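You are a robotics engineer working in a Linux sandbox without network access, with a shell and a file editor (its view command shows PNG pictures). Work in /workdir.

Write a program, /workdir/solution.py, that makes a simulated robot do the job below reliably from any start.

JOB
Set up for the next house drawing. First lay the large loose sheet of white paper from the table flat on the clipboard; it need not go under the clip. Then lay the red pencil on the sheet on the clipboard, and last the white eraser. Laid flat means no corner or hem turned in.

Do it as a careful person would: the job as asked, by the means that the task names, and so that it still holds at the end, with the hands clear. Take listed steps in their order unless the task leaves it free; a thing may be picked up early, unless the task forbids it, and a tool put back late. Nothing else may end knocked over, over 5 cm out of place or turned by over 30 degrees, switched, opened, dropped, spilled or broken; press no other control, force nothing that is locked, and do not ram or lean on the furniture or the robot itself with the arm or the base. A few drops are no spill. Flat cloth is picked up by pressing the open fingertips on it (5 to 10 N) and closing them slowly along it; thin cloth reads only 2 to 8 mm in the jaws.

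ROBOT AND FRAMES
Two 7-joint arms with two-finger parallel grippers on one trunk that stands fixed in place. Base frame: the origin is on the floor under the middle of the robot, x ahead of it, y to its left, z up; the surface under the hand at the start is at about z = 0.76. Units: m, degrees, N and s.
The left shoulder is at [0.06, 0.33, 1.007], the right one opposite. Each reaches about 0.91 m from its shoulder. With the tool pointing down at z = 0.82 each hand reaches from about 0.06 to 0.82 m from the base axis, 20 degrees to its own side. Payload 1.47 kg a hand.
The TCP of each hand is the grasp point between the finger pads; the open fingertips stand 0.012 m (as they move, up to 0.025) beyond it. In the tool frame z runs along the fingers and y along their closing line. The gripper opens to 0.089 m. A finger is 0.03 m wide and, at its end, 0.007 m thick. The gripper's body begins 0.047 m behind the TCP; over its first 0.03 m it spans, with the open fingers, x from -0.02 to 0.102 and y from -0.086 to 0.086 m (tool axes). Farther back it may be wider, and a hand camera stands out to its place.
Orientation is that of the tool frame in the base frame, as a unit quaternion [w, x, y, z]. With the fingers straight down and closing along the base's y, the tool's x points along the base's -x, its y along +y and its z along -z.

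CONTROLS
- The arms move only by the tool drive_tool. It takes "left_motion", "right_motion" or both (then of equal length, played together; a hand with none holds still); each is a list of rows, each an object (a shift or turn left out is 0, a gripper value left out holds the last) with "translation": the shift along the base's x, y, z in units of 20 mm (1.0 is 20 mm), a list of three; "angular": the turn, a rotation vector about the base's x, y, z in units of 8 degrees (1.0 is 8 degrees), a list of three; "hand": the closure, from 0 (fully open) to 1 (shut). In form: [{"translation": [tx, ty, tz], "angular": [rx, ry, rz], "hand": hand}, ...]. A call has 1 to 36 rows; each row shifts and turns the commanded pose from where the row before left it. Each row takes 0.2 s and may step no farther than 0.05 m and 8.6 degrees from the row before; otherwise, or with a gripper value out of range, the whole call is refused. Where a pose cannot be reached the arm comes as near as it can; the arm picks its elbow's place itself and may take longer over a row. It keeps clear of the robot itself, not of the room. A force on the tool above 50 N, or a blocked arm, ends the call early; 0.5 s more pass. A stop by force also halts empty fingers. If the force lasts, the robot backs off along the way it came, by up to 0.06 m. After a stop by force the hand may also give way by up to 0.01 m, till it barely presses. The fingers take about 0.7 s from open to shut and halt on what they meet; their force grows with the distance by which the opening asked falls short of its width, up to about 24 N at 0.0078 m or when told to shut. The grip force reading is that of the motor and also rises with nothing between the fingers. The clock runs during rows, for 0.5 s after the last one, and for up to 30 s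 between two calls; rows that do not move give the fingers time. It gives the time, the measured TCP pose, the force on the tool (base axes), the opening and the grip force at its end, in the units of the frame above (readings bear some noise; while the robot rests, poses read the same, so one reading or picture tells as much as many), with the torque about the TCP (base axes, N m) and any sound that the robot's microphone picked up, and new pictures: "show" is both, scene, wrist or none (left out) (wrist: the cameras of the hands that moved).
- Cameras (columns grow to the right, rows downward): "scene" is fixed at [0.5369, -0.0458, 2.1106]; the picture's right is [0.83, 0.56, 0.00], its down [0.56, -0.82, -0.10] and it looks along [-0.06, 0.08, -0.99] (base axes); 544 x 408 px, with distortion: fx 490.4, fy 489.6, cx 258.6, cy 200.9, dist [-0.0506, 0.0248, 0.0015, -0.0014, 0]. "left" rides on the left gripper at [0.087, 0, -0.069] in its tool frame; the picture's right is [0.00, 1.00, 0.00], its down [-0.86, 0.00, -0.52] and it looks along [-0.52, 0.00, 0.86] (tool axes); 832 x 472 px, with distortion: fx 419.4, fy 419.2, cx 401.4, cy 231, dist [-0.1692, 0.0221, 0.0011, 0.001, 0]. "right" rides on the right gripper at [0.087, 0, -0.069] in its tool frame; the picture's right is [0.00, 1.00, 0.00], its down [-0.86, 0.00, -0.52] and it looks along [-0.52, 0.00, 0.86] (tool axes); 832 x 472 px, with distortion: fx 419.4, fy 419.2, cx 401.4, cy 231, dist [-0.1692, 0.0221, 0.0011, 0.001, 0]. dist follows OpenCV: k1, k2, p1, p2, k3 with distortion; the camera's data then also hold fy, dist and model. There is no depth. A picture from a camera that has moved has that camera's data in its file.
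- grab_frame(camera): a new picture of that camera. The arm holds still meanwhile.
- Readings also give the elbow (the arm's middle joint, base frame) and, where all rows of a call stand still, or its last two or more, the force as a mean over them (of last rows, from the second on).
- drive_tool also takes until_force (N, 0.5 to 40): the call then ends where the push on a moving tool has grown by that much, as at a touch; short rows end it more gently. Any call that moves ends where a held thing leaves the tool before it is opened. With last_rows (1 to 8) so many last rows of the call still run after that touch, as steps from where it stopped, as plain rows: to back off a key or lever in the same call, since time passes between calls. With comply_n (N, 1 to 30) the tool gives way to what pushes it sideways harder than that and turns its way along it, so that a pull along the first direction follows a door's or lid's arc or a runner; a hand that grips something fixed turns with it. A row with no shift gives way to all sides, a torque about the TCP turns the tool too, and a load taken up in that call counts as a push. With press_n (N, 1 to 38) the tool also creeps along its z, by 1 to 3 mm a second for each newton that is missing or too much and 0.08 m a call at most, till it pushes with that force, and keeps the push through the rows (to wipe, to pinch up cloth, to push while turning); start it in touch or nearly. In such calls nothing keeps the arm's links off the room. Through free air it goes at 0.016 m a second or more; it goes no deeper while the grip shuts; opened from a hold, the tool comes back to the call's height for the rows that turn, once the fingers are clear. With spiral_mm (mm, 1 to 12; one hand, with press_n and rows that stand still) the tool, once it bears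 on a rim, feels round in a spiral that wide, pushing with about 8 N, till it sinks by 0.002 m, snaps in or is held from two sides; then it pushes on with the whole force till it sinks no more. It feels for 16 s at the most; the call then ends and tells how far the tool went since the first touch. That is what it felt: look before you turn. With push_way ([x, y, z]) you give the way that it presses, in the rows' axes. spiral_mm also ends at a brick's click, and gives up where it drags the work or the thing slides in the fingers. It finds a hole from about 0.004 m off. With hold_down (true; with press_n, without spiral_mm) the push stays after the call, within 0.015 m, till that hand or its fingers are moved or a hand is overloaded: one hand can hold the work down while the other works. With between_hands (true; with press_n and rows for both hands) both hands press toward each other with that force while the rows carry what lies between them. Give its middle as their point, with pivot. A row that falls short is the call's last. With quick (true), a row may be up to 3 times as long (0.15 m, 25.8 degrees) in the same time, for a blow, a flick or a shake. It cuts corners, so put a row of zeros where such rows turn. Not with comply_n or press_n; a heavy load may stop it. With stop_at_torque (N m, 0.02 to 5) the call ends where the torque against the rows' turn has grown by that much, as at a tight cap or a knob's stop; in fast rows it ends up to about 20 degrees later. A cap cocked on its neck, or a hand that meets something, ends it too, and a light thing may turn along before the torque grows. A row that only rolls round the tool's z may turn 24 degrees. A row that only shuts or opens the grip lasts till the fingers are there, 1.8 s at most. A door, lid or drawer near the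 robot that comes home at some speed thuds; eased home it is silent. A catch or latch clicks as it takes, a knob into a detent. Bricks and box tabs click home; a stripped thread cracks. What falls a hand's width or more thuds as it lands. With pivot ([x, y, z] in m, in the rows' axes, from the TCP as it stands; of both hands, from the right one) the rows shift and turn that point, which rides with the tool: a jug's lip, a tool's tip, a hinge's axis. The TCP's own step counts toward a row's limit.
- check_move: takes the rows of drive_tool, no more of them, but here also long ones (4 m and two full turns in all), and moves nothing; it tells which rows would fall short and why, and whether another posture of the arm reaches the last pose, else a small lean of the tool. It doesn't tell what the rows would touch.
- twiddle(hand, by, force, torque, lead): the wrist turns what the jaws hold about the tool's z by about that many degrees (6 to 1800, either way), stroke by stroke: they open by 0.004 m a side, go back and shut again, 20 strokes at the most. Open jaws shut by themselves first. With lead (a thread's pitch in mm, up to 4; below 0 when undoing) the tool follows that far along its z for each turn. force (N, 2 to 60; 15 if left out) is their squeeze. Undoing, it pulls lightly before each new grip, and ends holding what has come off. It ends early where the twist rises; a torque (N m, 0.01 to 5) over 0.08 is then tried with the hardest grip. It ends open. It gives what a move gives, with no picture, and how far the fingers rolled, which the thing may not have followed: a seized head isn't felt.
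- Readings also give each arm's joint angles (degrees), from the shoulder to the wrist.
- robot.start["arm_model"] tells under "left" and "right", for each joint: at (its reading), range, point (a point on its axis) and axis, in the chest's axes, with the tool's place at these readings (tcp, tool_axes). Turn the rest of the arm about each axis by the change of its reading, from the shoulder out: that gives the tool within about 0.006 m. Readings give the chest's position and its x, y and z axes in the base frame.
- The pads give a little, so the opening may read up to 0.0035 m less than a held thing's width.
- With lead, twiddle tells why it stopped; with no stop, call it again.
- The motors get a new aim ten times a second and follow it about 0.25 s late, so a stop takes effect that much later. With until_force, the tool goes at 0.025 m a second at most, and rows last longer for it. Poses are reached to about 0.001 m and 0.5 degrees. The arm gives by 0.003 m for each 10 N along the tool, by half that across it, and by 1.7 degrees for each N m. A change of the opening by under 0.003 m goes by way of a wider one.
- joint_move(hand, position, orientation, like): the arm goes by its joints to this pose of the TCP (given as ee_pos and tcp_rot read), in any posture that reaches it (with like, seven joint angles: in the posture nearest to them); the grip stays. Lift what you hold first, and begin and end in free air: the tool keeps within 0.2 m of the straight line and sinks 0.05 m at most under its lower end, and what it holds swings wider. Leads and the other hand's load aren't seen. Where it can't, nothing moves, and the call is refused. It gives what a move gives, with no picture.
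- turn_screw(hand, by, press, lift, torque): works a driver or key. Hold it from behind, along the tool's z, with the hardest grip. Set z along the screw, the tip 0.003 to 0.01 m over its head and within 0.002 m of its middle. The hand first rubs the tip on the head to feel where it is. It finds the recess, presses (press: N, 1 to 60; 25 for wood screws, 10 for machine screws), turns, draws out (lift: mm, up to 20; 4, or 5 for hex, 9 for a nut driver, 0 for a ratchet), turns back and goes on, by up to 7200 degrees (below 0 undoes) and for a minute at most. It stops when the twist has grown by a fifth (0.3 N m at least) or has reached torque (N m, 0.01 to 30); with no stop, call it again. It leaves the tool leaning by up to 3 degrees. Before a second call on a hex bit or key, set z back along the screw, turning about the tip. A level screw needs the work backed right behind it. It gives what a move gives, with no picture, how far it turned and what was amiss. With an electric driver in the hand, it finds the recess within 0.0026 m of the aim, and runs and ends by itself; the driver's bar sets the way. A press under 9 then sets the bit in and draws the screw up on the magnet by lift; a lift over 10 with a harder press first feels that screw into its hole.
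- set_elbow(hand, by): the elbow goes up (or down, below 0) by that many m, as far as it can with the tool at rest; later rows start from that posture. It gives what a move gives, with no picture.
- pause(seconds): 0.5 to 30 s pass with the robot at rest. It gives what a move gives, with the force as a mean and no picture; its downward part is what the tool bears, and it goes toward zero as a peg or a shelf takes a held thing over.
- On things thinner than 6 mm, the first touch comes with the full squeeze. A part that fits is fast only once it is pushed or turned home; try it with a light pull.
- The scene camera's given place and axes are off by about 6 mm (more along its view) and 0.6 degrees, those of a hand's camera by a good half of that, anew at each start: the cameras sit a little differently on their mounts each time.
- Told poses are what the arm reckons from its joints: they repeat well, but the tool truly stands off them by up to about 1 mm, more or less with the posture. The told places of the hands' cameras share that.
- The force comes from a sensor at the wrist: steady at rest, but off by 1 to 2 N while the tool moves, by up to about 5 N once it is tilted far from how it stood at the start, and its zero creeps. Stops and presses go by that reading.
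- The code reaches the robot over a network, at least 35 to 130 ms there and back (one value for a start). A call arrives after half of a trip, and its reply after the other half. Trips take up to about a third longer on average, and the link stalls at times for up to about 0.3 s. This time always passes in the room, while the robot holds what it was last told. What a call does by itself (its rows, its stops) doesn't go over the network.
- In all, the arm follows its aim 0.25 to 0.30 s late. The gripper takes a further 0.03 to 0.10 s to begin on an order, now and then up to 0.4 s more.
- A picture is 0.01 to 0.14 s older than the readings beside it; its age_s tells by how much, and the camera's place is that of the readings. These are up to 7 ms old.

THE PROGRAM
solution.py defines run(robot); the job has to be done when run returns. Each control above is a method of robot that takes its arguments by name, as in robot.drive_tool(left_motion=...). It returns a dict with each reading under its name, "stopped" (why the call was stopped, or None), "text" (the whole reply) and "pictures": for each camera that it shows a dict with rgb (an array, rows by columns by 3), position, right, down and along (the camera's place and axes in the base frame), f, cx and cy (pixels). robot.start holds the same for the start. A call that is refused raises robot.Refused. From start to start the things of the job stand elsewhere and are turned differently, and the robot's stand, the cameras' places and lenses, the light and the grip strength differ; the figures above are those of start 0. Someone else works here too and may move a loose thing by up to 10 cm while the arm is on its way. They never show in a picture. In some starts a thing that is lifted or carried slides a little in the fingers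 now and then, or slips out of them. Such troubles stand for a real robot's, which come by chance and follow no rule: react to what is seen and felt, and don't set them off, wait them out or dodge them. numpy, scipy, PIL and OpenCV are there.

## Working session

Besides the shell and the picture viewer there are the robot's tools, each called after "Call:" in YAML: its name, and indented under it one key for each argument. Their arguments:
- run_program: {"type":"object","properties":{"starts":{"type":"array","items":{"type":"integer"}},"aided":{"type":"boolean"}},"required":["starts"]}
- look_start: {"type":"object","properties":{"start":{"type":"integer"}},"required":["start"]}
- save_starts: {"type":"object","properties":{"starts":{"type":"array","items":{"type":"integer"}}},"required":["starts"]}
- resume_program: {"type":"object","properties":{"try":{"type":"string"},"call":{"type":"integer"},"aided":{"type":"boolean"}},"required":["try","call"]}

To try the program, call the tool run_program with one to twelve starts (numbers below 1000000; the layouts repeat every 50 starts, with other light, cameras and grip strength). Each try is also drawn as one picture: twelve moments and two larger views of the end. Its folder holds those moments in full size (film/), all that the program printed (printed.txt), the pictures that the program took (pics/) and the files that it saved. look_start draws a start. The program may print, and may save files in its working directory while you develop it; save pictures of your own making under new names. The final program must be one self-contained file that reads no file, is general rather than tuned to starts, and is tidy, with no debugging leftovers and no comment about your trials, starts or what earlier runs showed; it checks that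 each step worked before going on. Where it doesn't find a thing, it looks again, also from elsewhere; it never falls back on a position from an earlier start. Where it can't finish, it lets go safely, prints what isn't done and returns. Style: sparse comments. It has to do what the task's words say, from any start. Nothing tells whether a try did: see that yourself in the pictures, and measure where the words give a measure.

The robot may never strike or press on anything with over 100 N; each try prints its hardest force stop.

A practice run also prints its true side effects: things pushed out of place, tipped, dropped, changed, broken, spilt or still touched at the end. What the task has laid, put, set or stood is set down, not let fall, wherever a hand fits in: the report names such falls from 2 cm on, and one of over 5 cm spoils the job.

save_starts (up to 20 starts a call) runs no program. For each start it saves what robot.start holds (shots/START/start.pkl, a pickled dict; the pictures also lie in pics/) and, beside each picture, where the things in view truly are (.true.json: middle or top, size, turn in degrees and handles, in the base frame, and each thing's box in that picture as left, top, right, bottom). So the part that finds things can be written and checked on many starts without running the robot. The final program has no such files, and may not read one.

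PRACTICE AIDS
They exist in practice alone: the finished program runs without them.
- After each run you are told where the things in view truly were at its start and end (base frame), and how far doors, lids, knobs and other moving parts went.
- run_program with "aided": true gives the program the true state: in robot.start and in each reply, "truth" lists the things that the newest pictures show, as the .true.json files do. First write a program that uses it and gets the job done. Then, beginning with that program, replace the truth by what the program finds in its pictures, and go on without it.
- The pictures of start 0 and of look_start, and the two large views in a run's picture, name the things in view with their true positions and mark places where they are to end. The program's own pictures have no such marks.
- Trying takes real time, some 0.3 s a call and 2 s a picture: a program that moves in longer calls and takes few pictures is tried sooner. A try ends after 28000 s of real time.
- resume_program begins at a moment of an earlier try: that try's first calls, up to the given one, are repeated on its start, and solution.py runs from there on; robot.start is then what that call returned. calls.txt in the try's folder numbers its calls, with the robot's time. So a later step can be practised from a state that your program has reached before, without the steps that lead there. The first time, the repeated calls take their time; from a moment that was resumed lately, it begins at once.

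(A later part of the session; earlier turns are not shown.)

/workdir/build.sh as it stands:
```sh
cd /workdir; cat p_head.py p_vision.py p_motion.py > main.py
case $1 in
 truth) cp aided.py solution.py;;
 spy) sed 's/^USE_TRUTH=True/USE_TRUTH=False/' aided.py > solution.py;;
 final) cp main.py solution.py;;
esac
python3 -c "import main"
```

View /workdir/v/last.png

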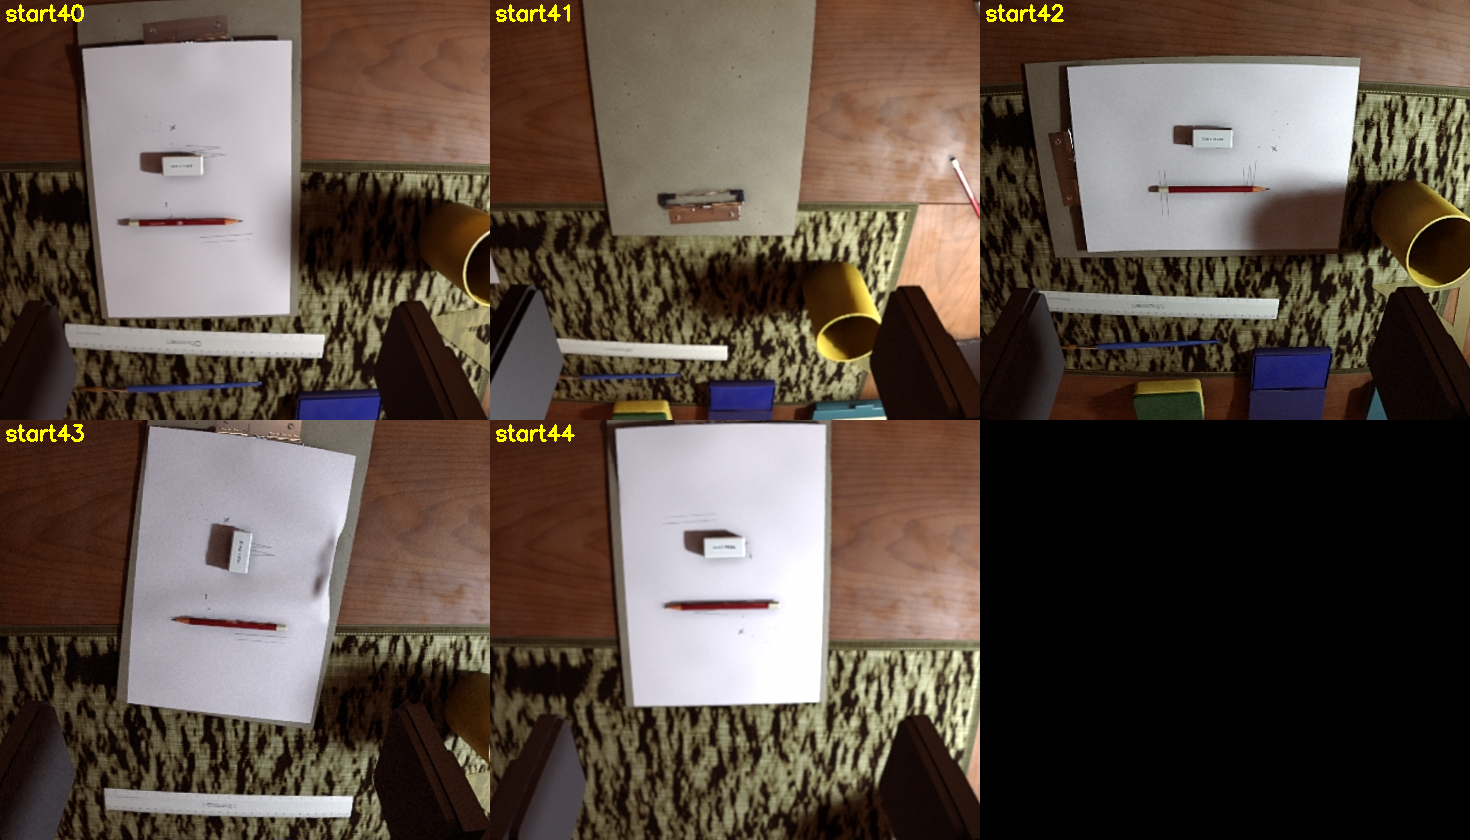

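```bash
cd /workdir && ls runs/038_start41 runs/038_start41/film && head -150 runs/038_start41/calls.txt | cut -c1-220
```

```text
runs/038_start41:
calls.txt
film
film.png
pics
printed.txt
solution.py

runs/038_start41/film:
00_0s.png
01_43s.png
02_71s.png
03_89s.png
04_118s.png
05_150s.png
06_189s.png
07_237s.png
08_293s.png
09_345s.png
10_428s.png
11_504s.png
1 2.7 s drive_tool
2 2.8 s grab_frame
3 4.5 s drive_tool
4 4.6 s grab_frame
5 6.3 s drive_tool
6 6.5 s grab_frame
7 8.3 s drive_tool
8 8.5 s grab_frame
9 10.3 s drive_tool
10 10.5 s grab_frame
11 30.6 s drive_tool
12 30.7 s grab_frame
13 33.9 s drive_tool
14 34.1 s grab_frame
15 37.0 s drive_tool
16 39.1 s drive_tool
17 40.3 s drive_tool
18 43.2 s drive_tool
19 45.2 s drive_tool
20 46.2 s drive_tool
21 47.5 s drive_tool
22 47.6 s grab_frame
23 51.3 s drive_tool
24 53.1 s drive_tool
25 54.3 s drive_tool
26 54.5 s grab_frame
27 59.4 s drive_tool
28 59.5 s grab_frame
29 61.9 s drive_tool
30 65.0 s drive_tool
31 66.2 s drive_tool
32 69.1 s drive_tool
33 71.1 s drive_tool
34 72.2 s drive_tool
35 72.3 s grab_frame
36 72.5 s grab_frame
37 74.0 s drive_tool
38 74.1 s grab_frame
39 77.5 s drive_tool
40 80.2 s drive_tool
41 81.4 s drive_tool
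42 83.1 s drive_tool
43 84.3 s drive_tool
44 85.8 s drive_tool
45 87.4 s drive_tool
46 88.8 s drive_tool
47 90.3 s drive_tool
48 91.4 s drive_tool
49 93.4 s drive_tool
50 95.1 s drive_tool
51 95.2 s grab_frame
52 97.2 s drive_tool
53 97.4 s grab_frame
54 99.4 s drive_tool
55 99.5 s grab_frame
56 101.6 s drive_tool
57 101.7 s grab_frame
58 106.1 s drive_tool
59 106.4 s grab_frame
60 109.8 s drive_tool
61 110.0 s grab_frame
62 112.4 s drive_tool
63 112.5 s grab_frame
64 115.1 s drive_tool
65 118.1 s drive_tool
66 119.3 s drive_tool
67 122.2 s drive_tool
68 124.2 s drive_tool
69 125.2 s drive_tool
70 125.3 s grab_frame
71 125.5 s grab_frame
72 127.0 s drive_tool
73 127.1 s grab_frame
74 128.0 s drive_tool
75 130.0 s drive_tool
76 131.4 s drive_tool
77 133.3 s drive_tool
78 134.2 s drive_tool
79 135.6 s drive_tool
80 137.2 s drive_tool
81 138.7 s drive_tool
82 140.2 s drive_tool
83 141.3 s drive_tool
84 142.5 s drive_tool
85 143.4 s drive_tool
86 143.5 s grab_frame
87 145.5 s drive_tool
88 145.6 s grab_frame
89 147.7 s drive_tool
90 147.8 s grab_frame
91 149.8 s drive_tool
92 149.9 s grab_frame
93 154.3 s drive_tool
94 154.4 s grab_frame
95 157.4 s drive_tool
96 157.6 s grab_frame
97 159.9 s drive_tool
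98 160.0 s grab_frame
99 162.6 s drive_tool
100 165.6 s drive_tool
101 166.7 s drive_tool
102 169.5 s drive_tool
103 171.5 s drive_tool
104 172.6 s drive_tool
105 172.7 s grab_frame
106 172.9 s grab_frame
107 174.4 s drive_tool
108 174.6 s grab_frame
109 175.4 s drive_tool
110 177.4 s drive_tool
111 178.7 s drive_tool
112 180.1 s drive_tool
113 180.9 s drive_tool
114 182.4 s drive_tool
115 184.1 s drive_tool
116 185.5 s drive_tool
117 187.2 s drive_tool
118 188.9 s drive_tool
119 191.3 s drive_tool
120 191.5 s grab_frame
121 196.5 s drive_tool
122 196.7 s grab_frame
123 199.2 s drive_tool
124 202.2 s drive_tool
125 203.4 s drive_tool
126 206.3 s drive_tool
127 208.3 s drive_tool
128 209.3 s drive_tool
129 209.5 s grab_frame
130 209.7 s grab_frame
131 211.2 s drive_tool
132 211.3 s grab_frame
133 214.0 s drive_tool
134 216.0 s drive_tool
135 216.9 s drive_tool
136 218.2 s drive_tool
137 219.3 s drive_tool
138 220.4 s drive_tool
139 221.8 s drive_tool
140 223.7 s drive_tool
141 225.1 s drive_tool
142 227.4 s drive_tool
143 229.2 s drive_tool
144 231.8 s drive_tool
145 231.9 s grab_frame
146 236.8 s drive_tool
147 236.9 s grab_frame
148 239.3 s drive_tool
149 242.4 s drive_tool
150 244.7 s drive_tool
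```

View /workdir/runs/038_start41/film.png

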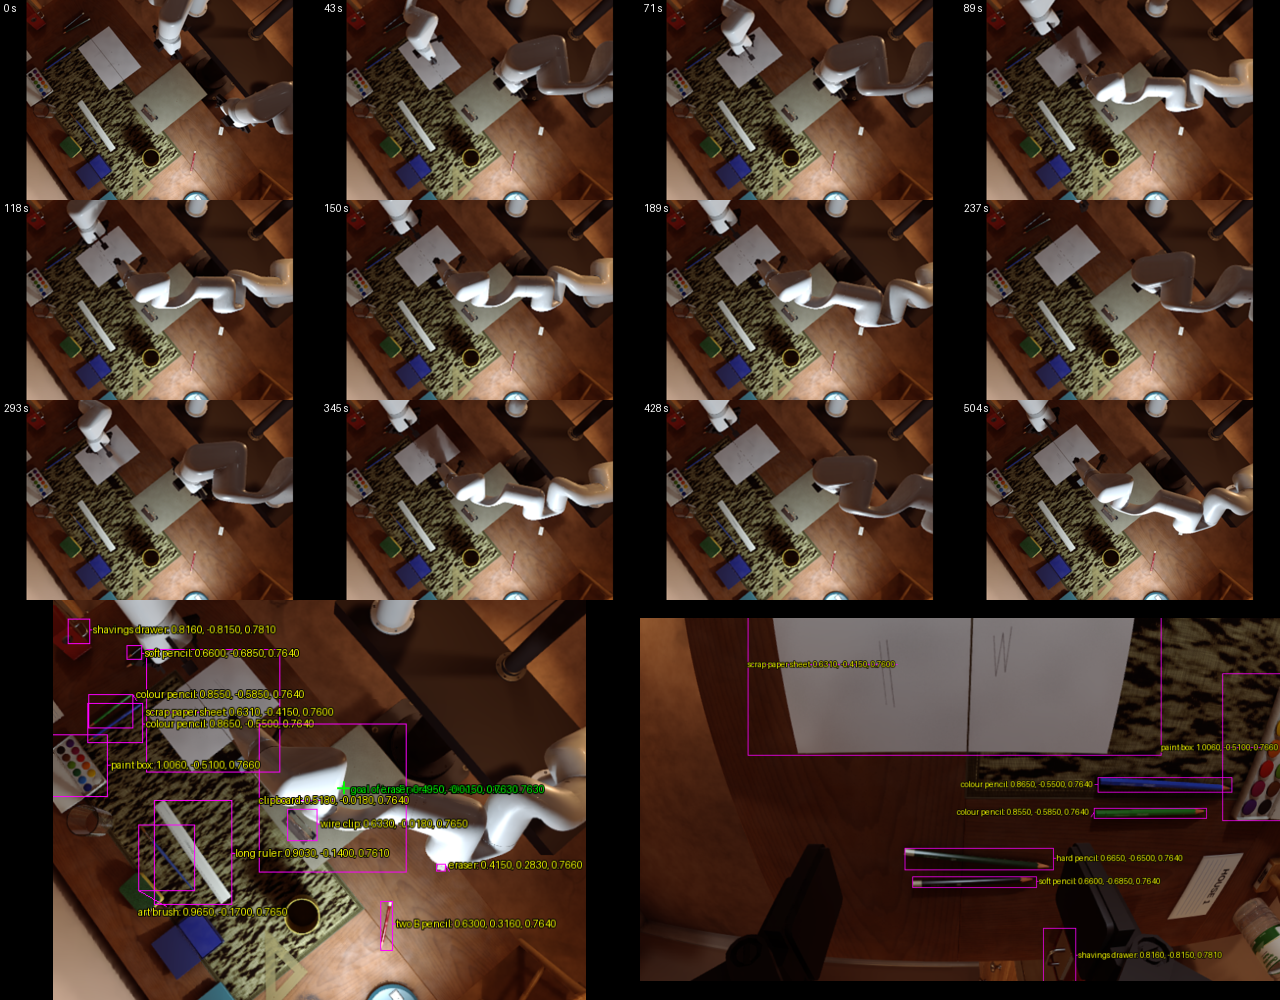

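View /workdir/runs/038_start43/film.png

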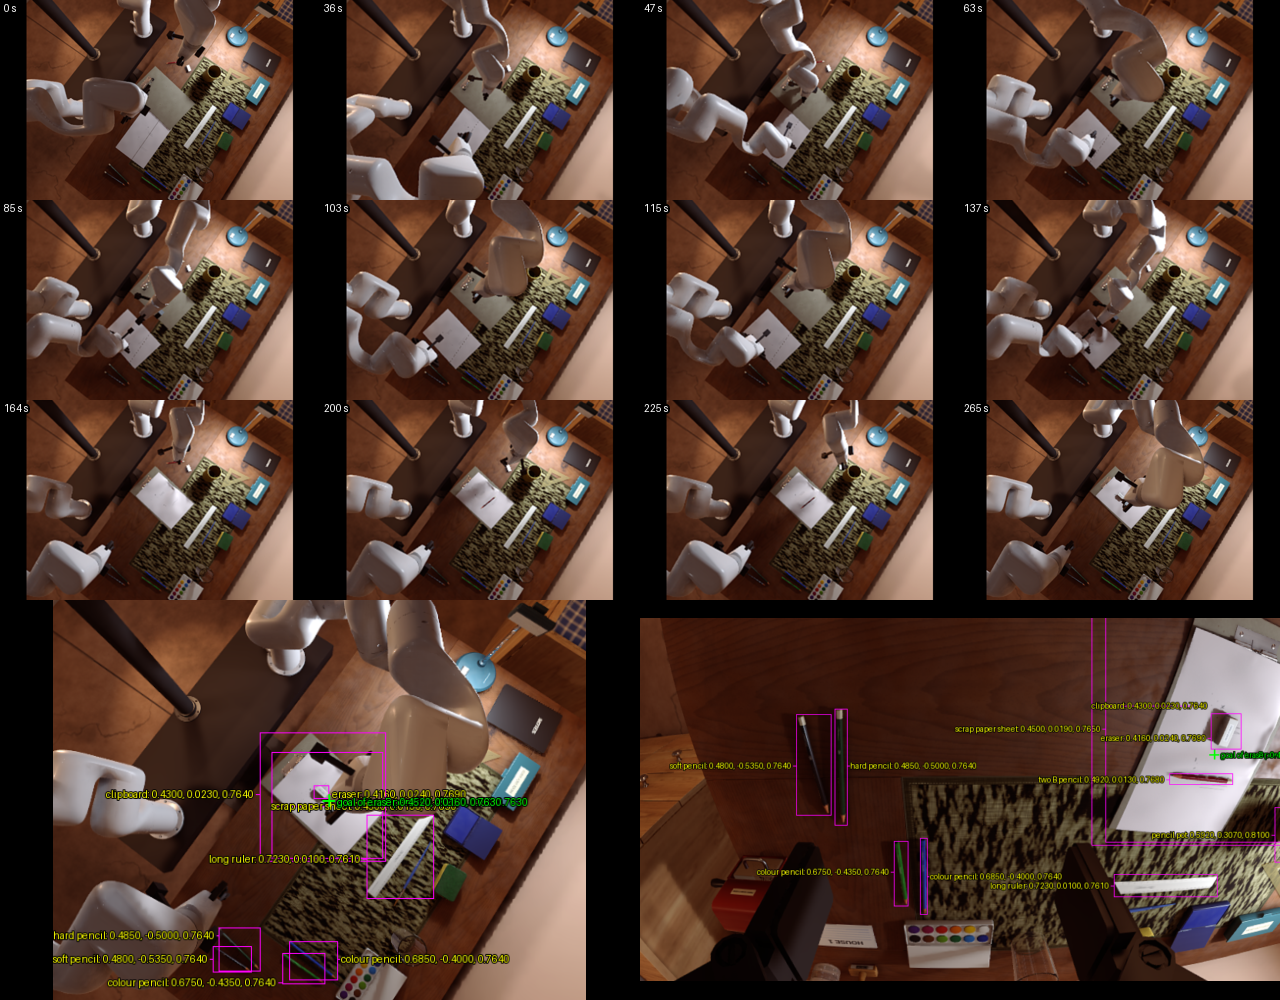

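```bash
cd /workdir && sh build.sh spy && cat aided.py && cat lg.sh odd.sh
```

```text
import sys,json; sys.path.insert(0,'/workdir')
import numpy as np
import main as M
USE_TRUTH=True
LOG=open('log.txt','w') if __name__!='aided' else None
def log(*a): print(*a,file=LOG,flush=True)
def T(p):
    return {(o['name']+('_top' if 'top' in o else '')):o for o in p['truth']}
def true_shape(name,t):
    key={'sheet':'scrap paper sheet','clipboard':'clipboard','pencil':'two B pencil','eraser':'eraser','pot':'pencil pot','lamp':'drawing lamp'}[name]
    o=t.get(key)
    if not o: return None
    c=np.array(o['centre'][:2])
    if name=='sheet':
        k=np.array(o['own_corners'])[:,:2]; e=k[3]-k[0]+k[2]-k[1]
        return M.Shape(k.mean(0),np.degrees(np.arctan2(e[1],e[0])),M.SHEET_SIZE)
    if name=='pot': return M.Shape(c,radius=M.POT_RADIUS)
    if name=='lamp': return M.Shape(c,radius=M.LAMP_RADIUS)
    return M.Shape(c,o['yaw'],{'clipboard':M.BOARD_SIZE,'pencil':M.PENCIL_SIZE,'eraser':M.ERASER_SIZE}[name])
class Spy:
    def __init__(s,r): s.r=r; s.start=r.start; s.Refused=r.Refused; s.n=0; s.prev={}
    def __getattr__(s,name):
        f=getattr(s.r,name)
        def g(**k):
            l=f(**k); s.n+=1
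            fr=sys._getframe(1); st=[]
            while fr and fr.f_code.co_name!='run':
                if fr.f_code.co_name not in('follow','move','<genexpr>','<listcomp>'): st.append(fr.f_code.co_name)
                fr=fr.f_back
            st='/'.join(st[::-1])
            if name=='drive_tool':
                h='left' if 'left_motion' in k else 'right'
                log(f"{s.n} {l['time']} {st} {h[0]} p{l[h+'_ee_pos']} F{l[h+'_force']} g{l[h+'_finger_gap']} ez{l[h+'_elbow'][2]:.2f} j7 {l[h+'_joint angles'][6]} J{[int(x) for x in l[h+'_joint angles'][:4]]}",('STOP '+l['stopped'][:110]) if l['stopped'] else '','SHORT' if 'short' in l['text'] else '', l.get('sound',''))
            elif name=='check_move': log(s.n,st,l['text'][:200])
            else: log(s.n,st,name,k)
            if l.get('truth') is not None:
                for p in l.get('pictures',{}).values(): p['truth']=l['truth']
                if name=='grab_frame':
                    h=k['camera']; rec=dict(truth=l['truth'])
                    p=l['pictures'][h]
                    rec['cam']={a:(b.tolist() if isinstance(b,np.ndarray) else b) for a,b in p.items() if a not in('rgb','truth')}
                    json.dump(rec,open(f'truth_{s.n:03d}.json','w'))
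                for n,o in T(l).items():
                    if n in('scrap paper sheet','clipboard','two B pencil','eraser','pencil pot'):
                        if n in s.prev and np.linalg.norm(np.array(o['centre'])-s.prev[n])>0.004:
                            log('      >>',n,o['centre'],o.get('yaw',''),o.get('top_z',''),o.get('lies_open',''))
                            s.prev[n]=o['centre']
                        s.prev.setdefault(n,o['centre'])
            return l
        return g
def run(robot):
    find=M.Job.find
    def spy_find(self,view,name):
        s=find(self,view,name); g=true_shape(name,T(view.camera)) if view.camera.get('truth') else None
        log('   ? ',name,'NONE' if not s else f"{s.centre.round(3)} {s.angle:.1f} s{s.score:.2f}", f"err {((s.centre-g.centre)*1000).round(0)} {M.wrap(s.angle-g.angle,360 if name=='clipboard' else 180):.1f}" if s and g else '')
        return s
    M.Job.find=spy_find
    at=M.Job.sheet_is_at
    def spy_at(self,p):
        r=at(self,p); log('   ?  sheet_is_at',r); return r
    M.Job.sheet_is_at=spy_at
    eo=M.View.edge_offset
    def spy_eo(self,e):
        r=eo(self,e); log('   ?  edge_offset %.4f slope %.2f'%(r,(self.eye[2]-0.76)/e.local(self.eye[:2])[0])); return r
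    M.View.edge_offset=spy_eo
    cg=M.Job.choose_grasp
    def spy_cg(self,n,i):
        g=cg(self,n,i); log('   ?  grasp',n,'off %.3f'%i.local(g.point)[0],'yaw %.0f'%g.yaw,'tilt',g.tilt,'w',g.width); return g
    M.Job.choose_grasp=spy_cg
    sv=M.Job.survey
    def spy_sv(self):
        sv(self); log('   ?  survey',{n:(s.centre.round(3).tolist(),round(float(s.score),2)) for n,s in self.seen.items()},len(self.clutter))
    M.Job.survey=spy_sv
    try: M.run(Spy(robot))
    finally: M.Job.choose_grasp=cg; M.Job.find=find; M.Job.sheet_is_at=at; M.Job.survey=sv; M.View.edge_offset=eo
# usage: lg.sh run from to
sed -n "$2,$3p" runs/$1/log.txt | grep -v grab_frame | grep -v 'look/look' | sed 's/lay_sheet\///; s/carry_sheet\/take_sheet/take/; s/press_on_sheet/press/; s/STOP stopped in row/STOP/; s/the force on the tool changed.*/force/; s/scrap paper sheet/sheet/; s/lay_item\///; s/ hand)//' | cut -c1-${4:-135}
# usage: odd.sh RUNPREFIX -> grasps, stops, slips, failures only
for d in runs/$1_*; do echo "== $d $(cat $d/printed.txt | head -2 | cut -c1-100)"; python3 - $d <<'P'
import sys,re
out=[];prev=None
for l in open(sys.argv[1]+'/log.txt'):
    l=l.rstrip()
    if '?  grasp' in l: out.append(' '.join(l.split()[2:]))
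    elif 'NONE' in l: out.append('none:'+l.split()[1])
    elif 'sheet_is_at False' in l: out.append('AT_FALSE')
    elif 'edge_offset' in l: out.append('e'+l.split()[2])
    elif 'SHORT' in l: out.append('SHORT@'+' '.join(l.split()[:3]))
    elif 'fall short' in l: out.append('refused')
    elif 'joint_move' in l: out.append('JM'+l.split()[0])
    elif 'held thing' in l: out.append('SLIP@'+l.split()[0])
    elif 'STOP' in l and '/touch' not in l and 'set_down' not in l: out.append('STOP@'+' '.join(l.split()[:3]))
    elif 'nudge_sheet/glide' in l: out.append('NUDGE')
    elif 'set_down' in l: out.append('down'+re.search(r'p\[.*?, .*?, (.*?)\]',l).group(1))
    elif re.search(r'pick l .* g0\.0 ',l): out.append('MISS')
    elif 'thud' in l.lower(): out.append('THUD')
    m=re.search(r'err \[\s*(\S+?)\.\s+(\S+?)\.\] (\S+)',l)
    if m and (max(abs(int(m.group(1))),abs(int(m.group(2))))>7 or abs(float(m.group(3)))>5): out.append('ERR:'+' '.join(l.split()[1:]))
ez=[float(x) for x in re.findall(r' l p.* ez([0-9.]+)',open(sys.argv[1]+'/log.txt').read())]
print('  '+'; '.join(out),'| min ez',min(ez))
P
done
```

Call:
run_program:
  starts: [41,43]
  aided: true

```text
start 41: the program ran to its end; ended at 489 s after 326 calls; force stops 0; side effects: none; picture: runs/039_start41/film.png
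truly, at the start (base frame, m): scrap paper sheet middle [0.63, -0.39, 0.76], its own corners [[0.523, -0.537, 0.76], [0.733, -0.54, 0.76], [0.737, -0.243, 0.76], [0.527, -0.24, 0.76]], 100% lying open; clipboard top [0.495, -0.015, 0.763], turned -179.0 degrees; two B pencil middle [0.63, 0.316, 0.764], turned 39.0 degrees; eraser middle [0.415, 0.283, 0.766], turned -142.0 degrees; clipboard middle [0.518, -0.018, 0.764], turned -179.0 degrees; wire clip middle [0.633, -0.018, 0.765], turned to -0.8 degrees (shut -1.0, open 75.0); pencil pot middle [0.772, 0.157, 0.81], turned -90.0 degrees
truly, at the end (base frame, m): scrap paper sheet middle [0.638, -0.408, 0.76], its own corners [[0.487, -0.308, 0.76], [0.493, -0.518, 0.76], [0.79, -0.509, 0.76], [0.783, -0.299, 0.76]], 100% lying open; clipboard top [0.495, -0.015, 0.763], turned -179.0 degrees; two B pencil middle [0.63, 0.316, 0.764], turned 39.0 degrees; eraser middle [0.415, 0.283, 0.766], turned -142.0 degrees; hard pencil middle [0.665, -0.65, 0.764], turned -8.0 degrees; soft pencil middle [0.66, -0.685, 0.764], turned 3.0 degrees; colour pencil middle [0.865, -0.55, 0.764], turned -2.0 degrees; colour pencil middle [0.855, -0.585, 0.764], turned 1.0 degrees; wire clip middle [0.633, -0.018, 0.765], turned to -0.8 degrees (shut -1.0, open 75.0); clipboard middle [0.518, -0.018, 0.764], turned -179.0 degrees; long ruler middle [0.903, -0.14, 0.761], turned 88.0 degrees; art brush middle [0.965, -0.17, 0.765], turned -87.0 degrees; shavings drawer middle [0.816, -0.815, 0.781], slid to 0.0 (shut 0.0, open 0.05); paint box middle [1.006, -0.51, 0.766], turned -90.0 degrees
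truly, parts that move: wire clip turns from -1 (shut) to 75 (open) degrees: -0.8 at the start, -0.8 to -0.8 on the way, -0.8 at the end; lamp head turns from -25 (shut) to 20 (open) degrees: 0 at the start, 0 to 0 on the way, 0 at the end; shavings drawer slides from 0 (shut) to 50 (open) mm: 0 at the start, 0 to 0 on the way, 0 at the end; paint box lid turns from 0 (shut) to 172 (open) degrees: 172 at the start, 172 to 172 on the way, 172 at the end
Not laid: sheet, pencil, eraser (the sheet does not lie square on the clipboard)

start 43: the program ran to its end; ended at 214 s after 129 calls; force stops 0; side effects: none; picture: runs/039_start43/film.png
truly, at the start (base frame, m): scrap paper sheet middle [0.48, -0.241, 0.76], its own corners [[0.373, -0.388, 0.76], [0.583, -0.391, 0.76], [0.587, -0.094, 0.76], [0.377, -0.091, 0.76]], 100% lying open; clipboard top [0.453, 0.016, 0.763], turned -8.0 degrees; two B pencil middle [0.365, 0.252, 0.764], turned -137.0 degrees; eraser middle [0.46, 0.271, 0.766], turned 145.0 degrees; pencil pot middle [0.592, 0.307, 0.81], turned -90.0 degrees; clipboard middle [0.43, 0.023, 0.764], turned -8.0 degrees; wire clip middle [0.317, 0.041, 0.766], turned to -0.8 degrees (shut -1.0, open 75.0); lamp head middle [0.6, 0.614, 1.061], turned to 0.0 degrees (shut -25.0, open 20.0)
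truly, at the end (base frame, m): scrap paper sheet middle [0.452, 0.019, 0.764], its own corners [[0.583, -0.106, 0.763], [0.614, 0.101, 0.763], [0.32, 0.145, 0.769], [0.289, -0.063, 0.769]], 100% lying open; clipboard top [0.452, 0.015, 0.763], turned -8.0 degrees; two B pencil middle [0.477, 0.015, 0.767], turned -99.0 degrees; eraser middle [0.417, 0.024, 0.769], turned 81.0 degrees; hard pencil middle [0.485, -0.5, 0.764], turned -8.0 degrees; clipboard middle [0.43, 0.022, 0.764], turned -8.0 degrees; soft pencil middle [0.48, -0.535, 0.764], turned 3.0 degrees; wire clip middle [0.317, 0.04, 0.765], turned to -0.8 degrees (shut -1.0, open 75.0); colour pencil middle [0.675, -0.435, 0.764], turned 1.0 degrees; colour pencil middle [0.685, -0.4, 0.764], turned -2.0 degrees; long ruler middle [0.723, 0.01, 0.761], turned 88.0 degrees; pencil pot middle [0.592, 0.307, 0.81], turned -90.0 degrees
truly, parts that move: wire clip turns from -1 (shut) to 75 (open) degrees: -0.8 at the start, -0.8 to -0.8 on the way, -0.8 at the end; lamp head turns from -25 (shut) to 20 (open) degrees: 0 at the start, 0 to 0 on the way, 0 at the end; shavings drawer slides from 0 (shut) to 50 (open) mm: 0 at the start, 0 to 0 on the way, 0 at the end; lamp switch turns from -10 (shut) to 10 (open) degrees: 10 at the start, 10 to 10 on the way, 10 at the end
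```

```bash
cd /workdir && sh odd.sh 039; sh lg.sh 039_start41 1 130 190
```

```text
== runs/039_start41 Not laid: sheet, pencil, eraser (the sheet does not lie square on the clipboard)
  e-0.0050; e-0.0170; SHORT@48 80.9 lay_sheet/carry_sheet; SHORT@49 82.0 lay_sheet/carry_sheet/rise; SHORT@51 84.7 lay_sheet/locate/look/hover; none:clipboard; SHORT@53 86.4 lay_sheet/locate/look/hover; none:clipboard; SHORT@55 88.7 lay_sheet/locate/look/hover; none:clipboard; SHORT@57 90.4 lay_sheet/locate/look/hover; none:clipboard; SHORT@61 97.5 lay_sheet/locate/look/hover; none:clipboard; SHORT@65 101.9 lay_sheet/carry_sheet/take_sheet/watch/hover; e-0.0010; e-0.0060; e-0.0030; e-0.0020; SHORT@81 122.7 lay_sheet/locate/look/hover; none:clipboard; SHORT@83 124.5 lay_sheet/locate/look/hover; none:clipboard; SHORT@85 126.7 lay_sheet/locate/look/hover; none:clipboard; SHORT@87 128.6 lay_sheet/locate/look/hover; none:clipboard; SHORT@91 135.6 lay_sheet/locate/look/hover; none:clipboard; SHORT@95 139.9 lay_sheet/carry_sheet/take_sheet/watch/hover; e-0.0010; e-0.0090; SHORT@105 153.6 lay_sheet/carry_sheet/take_sheet; SHORT@108 158.1 lay_sheet/carry_sheet/take_sheet/reach; SHORT@109 159.3 lay_sheet/carry_sheet/take_sheet/reach; SHORT@113 165.2 lay_sheet/carry_sheet; SHORT@114 166.3 lay_sheet/carry_sheet/rise; SHORT@116 169.2 lay_sheet/locate/look/hover; none:clipboard; SHORT@118 170.9 lay_sheet/locate/look/hover; none:clipboard; SHORT@120 172.7 lay_sheet/locate/look/hover; none:clipboard; SHORT@122 174.4 lay_sheet/locate/look/hover; none:clipboard; SHORT@126 181.6 lay_sheet/locate/look/hover; none:clipboard; SHORT@130 185.5 lay_sheet/carry_sheet/take_sheet/watch/hover; e0.0000; e-0.0100; SHORT@140 198.2 lay_sheet/carry_sheet/take_sheet; SHORT@143 202.8 lay_sheet/carry_sheet/take_sheet/reach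; SHORT@144 203.8 lay_sheet/carry_sheet/take_sheet/reach; e-0.0040; e-0.0180; SHORT@167 240.3 lay_sheet/carry_sheet/take_sheet/reach; SHORT@168 241.3 lay_sheet/carry_sheet/take_sheet/reach; e-0.0050; e-0.0170; SHORT@191 278.3 lay_sheet/carry_sheet/take_sheet/reach; SHORT@192 279.6 lay_sheet/carry_sheet/take_sheet/reach; e-0.0050; e-0.0190; SHORT@220 325.1 lay_sheet/carry_sheet; SHORT@221 326.2 lay_sheet/carry_sheet/rise; SHORT@223 328.7 lay_sheet/locate/look/hover; none:clipboard; SHORT@225 330.9 lay_sheet/locate/look/hover; none:clipboard; SHORT@227 333.1 lay_sheet/locate/look/hover; none:clipboard; SHORT@229 335.4 lay_sheet/locate/look/hover; none:clipboard; SHORT@233 342.3 lay_sheet/locate/look/hover; none:clipboard; SHORT@237 347.2 lay_sheet/carry_sheet/take_sheet/watch/hover; e-0.0010; e-0.0100; e-0.0040; e-0.0180; SHORT@273 403.3 lay_sheet/carry_sheet/take_sheet/reach; e-0.0040; e-0.0180; SHORT@296 441.9 lay_sheet/carry_sheet/take_sheet/reach; SHORT@297 442.8 lay_sheet/carry_sheet/take_sheet/reach; e-0.0040; e-0.0170; SHORT@319 478.7 lay_sheet/carry_sheet/take_sheet/reach; SHORT@320 479.6 lay_sheet/carry_sheet/take_sheet/reach | min ez 0.9
== runs/039_start43 
  e0.0010; e-0.0060; SLIP@44; e0.0010; e-0.0060; pencil off 0.000 yaw 43 tilt 0 w 0.008; down0.7927; eraser off 0.000 yaw 145 tilt 0 w 0.02; down0.7914; JM122 | min ez 1.07
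1 2.7 spy_sv/survey/look/hover r p[0.4804, -0.4606, 1.154] F[0.3, -0.2, 0.0] g0.0888 ez1.25 j7 -167.4 J[92, -38, -71, 82]   
3 4.3 spy_sv/survey/look/hover r p[0.4616, -0.3195, 1.1372] F[0.5, 0.0, -0.1] g0.0888 ez1.26 j7 -153.1 J[112, -31, -82, 81]   
5 6.1 spy_sv/survey/look/hover l p[0.2815, 0.2796, 1.1365] F[0.0, 0.4, 0.1] g0.0888 ez1.28 j7 -158.2 J[36, -32, -17, 115]   
7 8.2 spy_sv/survey/look/hover l p[0.4807, 0.2611, 1.1538] F[0.2, 0.3, -0.2] g0.0888 ez1.30 j7 -169.5 J[36, -3, -25, 88]   
9 10.2 spy_sv/survey/look/hover l p[0.4407, 0.0296, 1.1376] F[0.1, 0.0, 0.2] g0.0888 ez1.27 j7 -147.3 J[42, 19, -13, 62]   
   ?  survey {'sheet': ([0.626, -0.39], 0.98), 'clipboard': ([0.517, -0.021], 0.95), 'pencil': ([0.627, 0.312], 0.92), 'eraser': ([0.416, 0.28], 1.0), 'pot': ([0.775, 0.152], 0.9)} 184
11 23.6 locate/look/hover l p[0.4683, -0.0006, 1.1125] F[0.1, 0.3, -0.4] g0.0888 ez1.25 j7 -146.2 J[43, 23, -13, 60]   
   ?  clipboard [ 0.517 -0.021] 180.0 s1.00 err [-1. -3.] -1.0
13 26.3 locate/look/hover r p[0.4858, -0.3899, 1.1294] F[0.1, -0.1, 0.0] g0.0888 ez1.25 j7 -158.0 J[88, -39, -64, 95]   
   ?  sheet [ 0.626 -0.389] 89.5 s1.00 err [-4.  1.] 0.3
15 29.0 ready_sheet/watch/hover l p[0.4867, 0.0006, 1.1306] F[0.0, 0.2, -0.4] g0.0888 ez1.28 j7 -144.8 J[47, 15, -13, 70]   
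16 31.2 ready_sheet/press/reach r p[0.6264, -0.3881, 0.9108] F[0.2, 0.1, 0.9] g0.0888 ez1.18 j7 -155.3 J[119, -51, -102, 94]   
17 32.7 ready_sheet/press/reach r p[0.6262, -0.3898, 0.8293] F[-0.2, -0.4, -0.1] g0.0888 ez1.15 j7 -151.7 J[119, -56, -108, 99]   
18 35.5 ready_sheet/press/touch r p[0.6259, -0.3901, 0.7905] F[0.1, -0.2, 0.3] g0.0888 ez1.14 j7 -150.5 J[121, -59, -111, 100]   
19 37.6 ready_sheet/press/touch r p[0.6263, -0.39, 0.7727] F[0.4, -0.5, 0.6] g0.0888 ez1.13 j7 -149.9 J[121, -61, -112, 99] STOP 7 (right: force
20 38.6 ready_sheet/press r p[0.6268, -0.3899, 0.7726] F[-0.9, -0.9, 5.3] g0.0888 ez1.13 j7 -149.9 J[122, -61, -112, 99]   
21 39.9 ready_sheet/glide r p[0.6267, -0.3898, 0.7727] F[0.2, -0.9, 3.6] g0.0888 ez1.13 j7 -149.9 J[121, -61, -112, 99]   
   ?  sheet_is_at True
23 43.7 ready_sheet/glide r p[0.6267, -0.3894, 0.7725] F[0.2, -0.2, 3.0] g0.0893 ez1.16 j7 -64.0 J[126, -54, -120, 100]   
      >> sheet [0.629, -0.394, 0.76]  0.76 1.0
24 45.3 ready_sheet/rise r p[0.6261, -0.3896, 0.9078] F[0.2, 0.1, 0.0] g0.0888 ez1.21 j7 -69.5 J[121, -43, -109, 96]   
25 46.4 locate/look/hover l p[0.469, 0.0002, 1.1137] F[0.4, 0.3, -0.8] g0.0888 ez1.26 j7 -146.1 J[43, 22, -12, 61]   
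   ?  clipboard [ 0.517 -0.02 ] 179.9 s1.00 err [-1. -2.] -1.1
27 51.0 locate/look/hover r p[0.4857, -0.3899, 1.1304] F[0.2, -0.1, 0.6] g0.0888 ez1.23 j7 -153.7 J[92, -45, -62, 94]   
   ?  sheet [ 0.624 -0.392] 0.7 s1.00 err [-4.  2.] 0.1
29 53.0 take/watch/hover l p[0.4861, -0.0007, 1.1282] F[0.3, 0.0, -0.5] g0.0888 ez1.27 j7 -144.9 J[47, 16, -12, 69]   
30 56.2 take/press/reach r p[0.6252, -0.437, 0.9092] F[0.3, -0.3, 0.3] g0.0888 ez1.20 j7 -74.3 J[117, -45, -109, 93]   
31 57.3 take/press/reach r p[0.6248, -0.4355, 0.83] F[0.5, 0.3, 0.2] g0.0888 ez1.17 j7 -70.9 J[119, -51, -115, 98]   
32 60.1 take/press/touch r p[0.6241, -0.4362, 0.7906] F[0.3, -0.1, 0.1] g0.0888 ez1.16 j7 -69.6 J[121, -53, -118, 99]   
33 62.2 take/press/touch r p[0.6245, -0.4364, 0.7728] F[0.3, -0.1, 0.5] g0.0888 ez1.15 j7 -68.9 J[122, -55, -120, 98] STOP 7 (right: force
34 63.2 take/press r p[0.6254, -0.4364, 0.7726] F[-0.9, -0.3, 5.2] g0.0888 ez1.15 j7 -68.9 J[122, -55, -120, 98]   
   ?  sheet_is_at True
   ?  edge_offset -0.0050 slope 1.52
37 65.0 take/bow_sheet r p[0.6255, -0.4362, 0.776] F[-0.1, -0.1, 7.1] g0.0804 ez1.15 j7 -69.0 J[122, -55, -120, 98]   
   ?  edge_offset -0.0170 slope 1.52
39 67.6 take l p[0.6224, -0.2513, 0.9251] F[0.5, -1.4, 1.5] g0.0448 ez1.13 j7 -170.0 J[35, 56, 7, 55]   
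40 69.8 take/reach l p[0.6215, -0.2698, 0.8003] F[0.3, -0.9, -0.9] g0.0448 ez1.05 j7 -175.1 J[35, 72, 11, 46]   
41 70.6 take/reach l p[0.6232, -0.2696, 0.8054] F[0.2, -1.1, -0.9] g0.0448 ez1.05 j7 -175.9 J[35, 71, 11, 46]   
42 71.9 take/reach l p[0.6224, -0.2814, 0.8004] F[0.2, -0.5, -0.8] g0.0448 ez1.03 j7 -171.6 J[37, 76, 10, 39]   
43 73.7 take/reach l p[0.6209, -0.2979, 0.8008] F[0.2, -0.7, -1.2] g0.0448 ez0.97 j7 -164.0 J[39, 86, 9, 21]   
      >> sheet [0.628, -0.393, 0.764]  0.782 0.99
44 74.8 take/reach l p[0.6219, -0.2974, 0.8023] F[0.4, -0.9, -1.0] g0.0448 ez0.98 j7 -161.1 J[36, 85, 25, 25]   
45 76.3 take r p[0.624, -0.4368, 0.7728] F[0.1, 0.0, 1.6] g0.0888 ez1.15 j7 -68.9 J[121, -55, -120, 99]   
46 78.0 take r p[0.6246, -0.4663, 0.958] F[0.1, -0.3, -0.1] g0.0888 ez1.21 j7 -79.2 J[116, -43, -107, 87]   
47 79.4 carry_sheet l p[0.6216, -0.2897, 0.793] F[0.7, -0.8, -0.8] g0.0204 ez0.94 j7 -159.0 J[39, 94, 24, 8]   
      >> sheet [0.627, -0.399, 0.762]  0.776 1.0
48 80.9 carry_sheet l p[0.623, -0.2681, 0.7955] F[0.7, -0.8, -0.8] g0.0204 ez0.90 j7 -157.7 J[40, 101, 24, -4]  SHORT 
49 82.0 carry_sheet/rise l p[0.6244, -0.2695, 0.821] F[0.5, -1.0, -0.7] g0.0204 ez0.92 j7 -156.2 J[40, 98, 23, -3]  SHORT 
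50 83.3 locate/look/hover/rise l p[0.6254, -0.2697, 0.9093] F[0.5, -0.9, -0.5] g0.0204 ez0.96 j7 -150.7 J[39, 90, 22, -3]   
51 84.7 locate/look/hover l p[0.6248, -0.2688, 0.9104] F[0.4, -1.1, -0.6] g0.0272 ez0.95 j7 -150.5 J[39, 91, 22, -4]  SHORT 
   ?  clipboard NONE 
53 86.4 locate/look/hover l p[0.6239, -0.2672, 0.9109] F[0.4, -0.7, -0.8] g0.0344 ez0.96 j7 -149.8 J[39, 90, 21, -3]  SHORT 
   ?  clipboard NONE 
55 88.7 locate/look/hover l p[0.6238, -0.2658, 0.9126] F[0.4, -0.9, -0.7] g0.0372 ez0.96 j7 -150.3 J[39, 90, 21, -3]  SHORT 
   ?  clipboard NONE 
57 90.4 locate/look/hover l p[0.6238, -0.2642, 0.9136] F[0.4, -1.0, -0.6] g0.0423 ez0.96 j7 -150.0 J[39, 89, 21, -3]  SHORT 
   ?  clipboard NONE 
59 94.7 locate/look/hover r p[0.4017, -0.3197, 1.1185] F[0.5, 0.3, 0.3] g0.0888 ez1.23 j7 -141.2 J[97, -44, -61, 98]   
   ?  clipboard [ 0.517 -0.021] 180.3 s0.38 err [-1. -3.] -0.7
61 97.5 locate/look/hover l p[0.6219, -0.2619, 0.9167] F[0.5, -0.8, -0.7] g0.0473 ez0.96 j7 -149.2 J[39, 89, 21, -4]  SHORT 
   ?  clipboard NONE 
63 99.6 locate/look/hover r p[0.4858, -0.3909, 1.1298] F[-0.3, 0.6, 0.1] g0.0888 ez1.22 j7 -152.3 J[95, -47, -62, 94]   
   ?  sheet [ 0.624 -0.398] 1.2 s1.00 err [-4.  1.] 0.0
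65 101.9 take/watch/hover l p[0.6218, -0.259, 0.9197] F[0.3, -1.0, -0.7] g0.0512 ez0.96 j7 -148.6 J[39, 89, 20, -4]  SHORT 
66 105.1 take/press/reach r p[0.6252, -0.4437, 0.9092] F[0.3, -0.3, 0.0] g0.0888 ez1.19 j7 -73.4 J[116, -48, -106, 92]   
67 106.3 take/press/reach r p[0.6247, -0.4417, 0.8303] F[0.2, -0.2, -0.1] g0.0888 ez1.16 j7 -70.8 J[117, -54, -111, 97]   
68 109.2 take/press/touch r p[0.6243, -0.4417, 0.7906] F[0.4, 0.1, 0.2] g0.0888 ez1.15 j7 -69.3 J[118, -57, -114, 98]   
69 111.2 take/press/touch r p[0.6245, -0.4414, 0.773] F[-0.1, -0.3, 0.7] g0.0888 ez1.14 j7 -68.7 J[119, -58, -116, 98] STOP 7 (right: force
70 112.2 take/press r p[0.6247, -0.4415, 0.7727] F[-0.7, -0.2, 5.3] g0.0888 ez1.14 j7 -68.7 J[119, -58, -116, 98]   
   ?  sheet_is_at True
   ?  edge_offset -0.0010 slope 2.42
73 114.0 take/bow_sheet r p[0.6253, -0.4416, 0.7763] F[0.4, 0.9, 5.1] g0.0795 ez1.14 j7 -68.8 J[119, -58, -116, 98]   
      >> sheet [0.631, -0.399, 0.762]  0.773 1.0
   ?  edge_offset -0.0060 slope 2.43
75 115.8 take/bow_sheet r p[0.6247, -0.4414, 0.7773] F[-0.2, 0.1, 4.6] g0.0764 ez1.14 j7 -69.0 J[119, -58, -115, 98]   
   ?  edge_offset -0.0030 slope 2.42
77 118.0 take/bow_sheet r p[0.6255, -0.4419, 0.7784] F[-1.1, -0.4, 4.9] g0.072 ez1.14 j7 -68.8 J[119, -58, -115, 98]   
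      >> sheet [0.639, -0.398, 0.761]  0.769 1.0
   ?  edge_offset -0.0020 slope 2.42
79 119.6 take r p[0.6244, -0.442, 0.7733] F[0.1, 0.0, -0.2] g0.0888 ez1.14 j7 -68.6 J[119, -58, -116, 98]   
80 121.3 take r p[0.6251, -0.4726, 0.9582] F[0.2, -0.3, -0.3] g0.0888 ez1.19 j7 -78.3 J[114, -47, -102, 86]   
81 122.7 locate/look/hover l p[0.6216, -0.2572, 0.9222] F[0.5, -1.1, -0.5] g0.0552 ez0.96 j7 -148.1 J[38, 88, 20, -4]  SHORT 
   ?  clipboard NONE 
83 124.5 locate/look/hover l p[0.62, -0.2553, 0.9239] F[0.4, -0.8, -0.7] g0.0591 ez0.96 j7 -148.2 J[38, 88, 20, -3]  SHORT 
   ?  clipboard NONE 
85 126.7 locate/look/hover l p[0.6205, -0.2526, 0.9252] F[0.3, -0.7, -0.8] g0.0613 ez0.97 j7 -147.9 J[38, 88, 20, -3]  SHORT 
   ?  clipboard NONE 
87 128.6 locate/look/hover l p[0.6183, -0.2501, 0.9268] F[0.4, -0.8, -0.7] g0.0644 ez0.97 j7 -147.2 J[38, 88, 20, -4]  SHORT 
   ?  clipboard NONE 
89 132.7 locate/look/hover r p[0.4017, -0.321, 1.118] F[0.1, 0.0, -0.1] g0.0888 ez1.22 j7 -138.8 J[99, -47, -60, 98]   
   ?  clipboard [ 0.517 -0.021] 180.3 s0.37 err [-1. -3.] -0.7
91 135.6 locate/look/hover l p[0.6164, -0.2448, 0.9331] F[0.1, -0.9, -0.6] g0.0672 ez0.98 j7 -146.6 J[38, 86, 19, -3]  SHORT 
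   ?  clipboard NONE 
93 137.7 locate/look/hover r p[0.4858, -0.3975, 1.1298] F[0.5, -0.1, 0.5] g0.0888 ez1.21 j7 -150.0 J[97, -51, -60, 93]   
   ?  sheet [ 0.634 -0.397] 1.4 s1.00 err [-4.  1.] 0.3
95 139.9 take/watch/hover l p[0.615, -0.2389, 0.9392] F[0.5, -0.9, -0.5] g0.0692 ez0.98 j7 -146.0 J[37, 85, 19, -3]  SHORT 
96 143.1 take/press/reach r p[0.6342, -0.441, 0.9099] F[0.5, -0.1, 0.0] g0.0888 ez1.17 j7 -72.5 J[117, -53, -103, 89]   
97 144.3 take/press/reach r p[0.6353, -0.4419, 0.8297] F[0.1, -0.1, -0.4] g0.0888 ez1.15 j7 -69.7 J[118, -58, -108, 94]   
```

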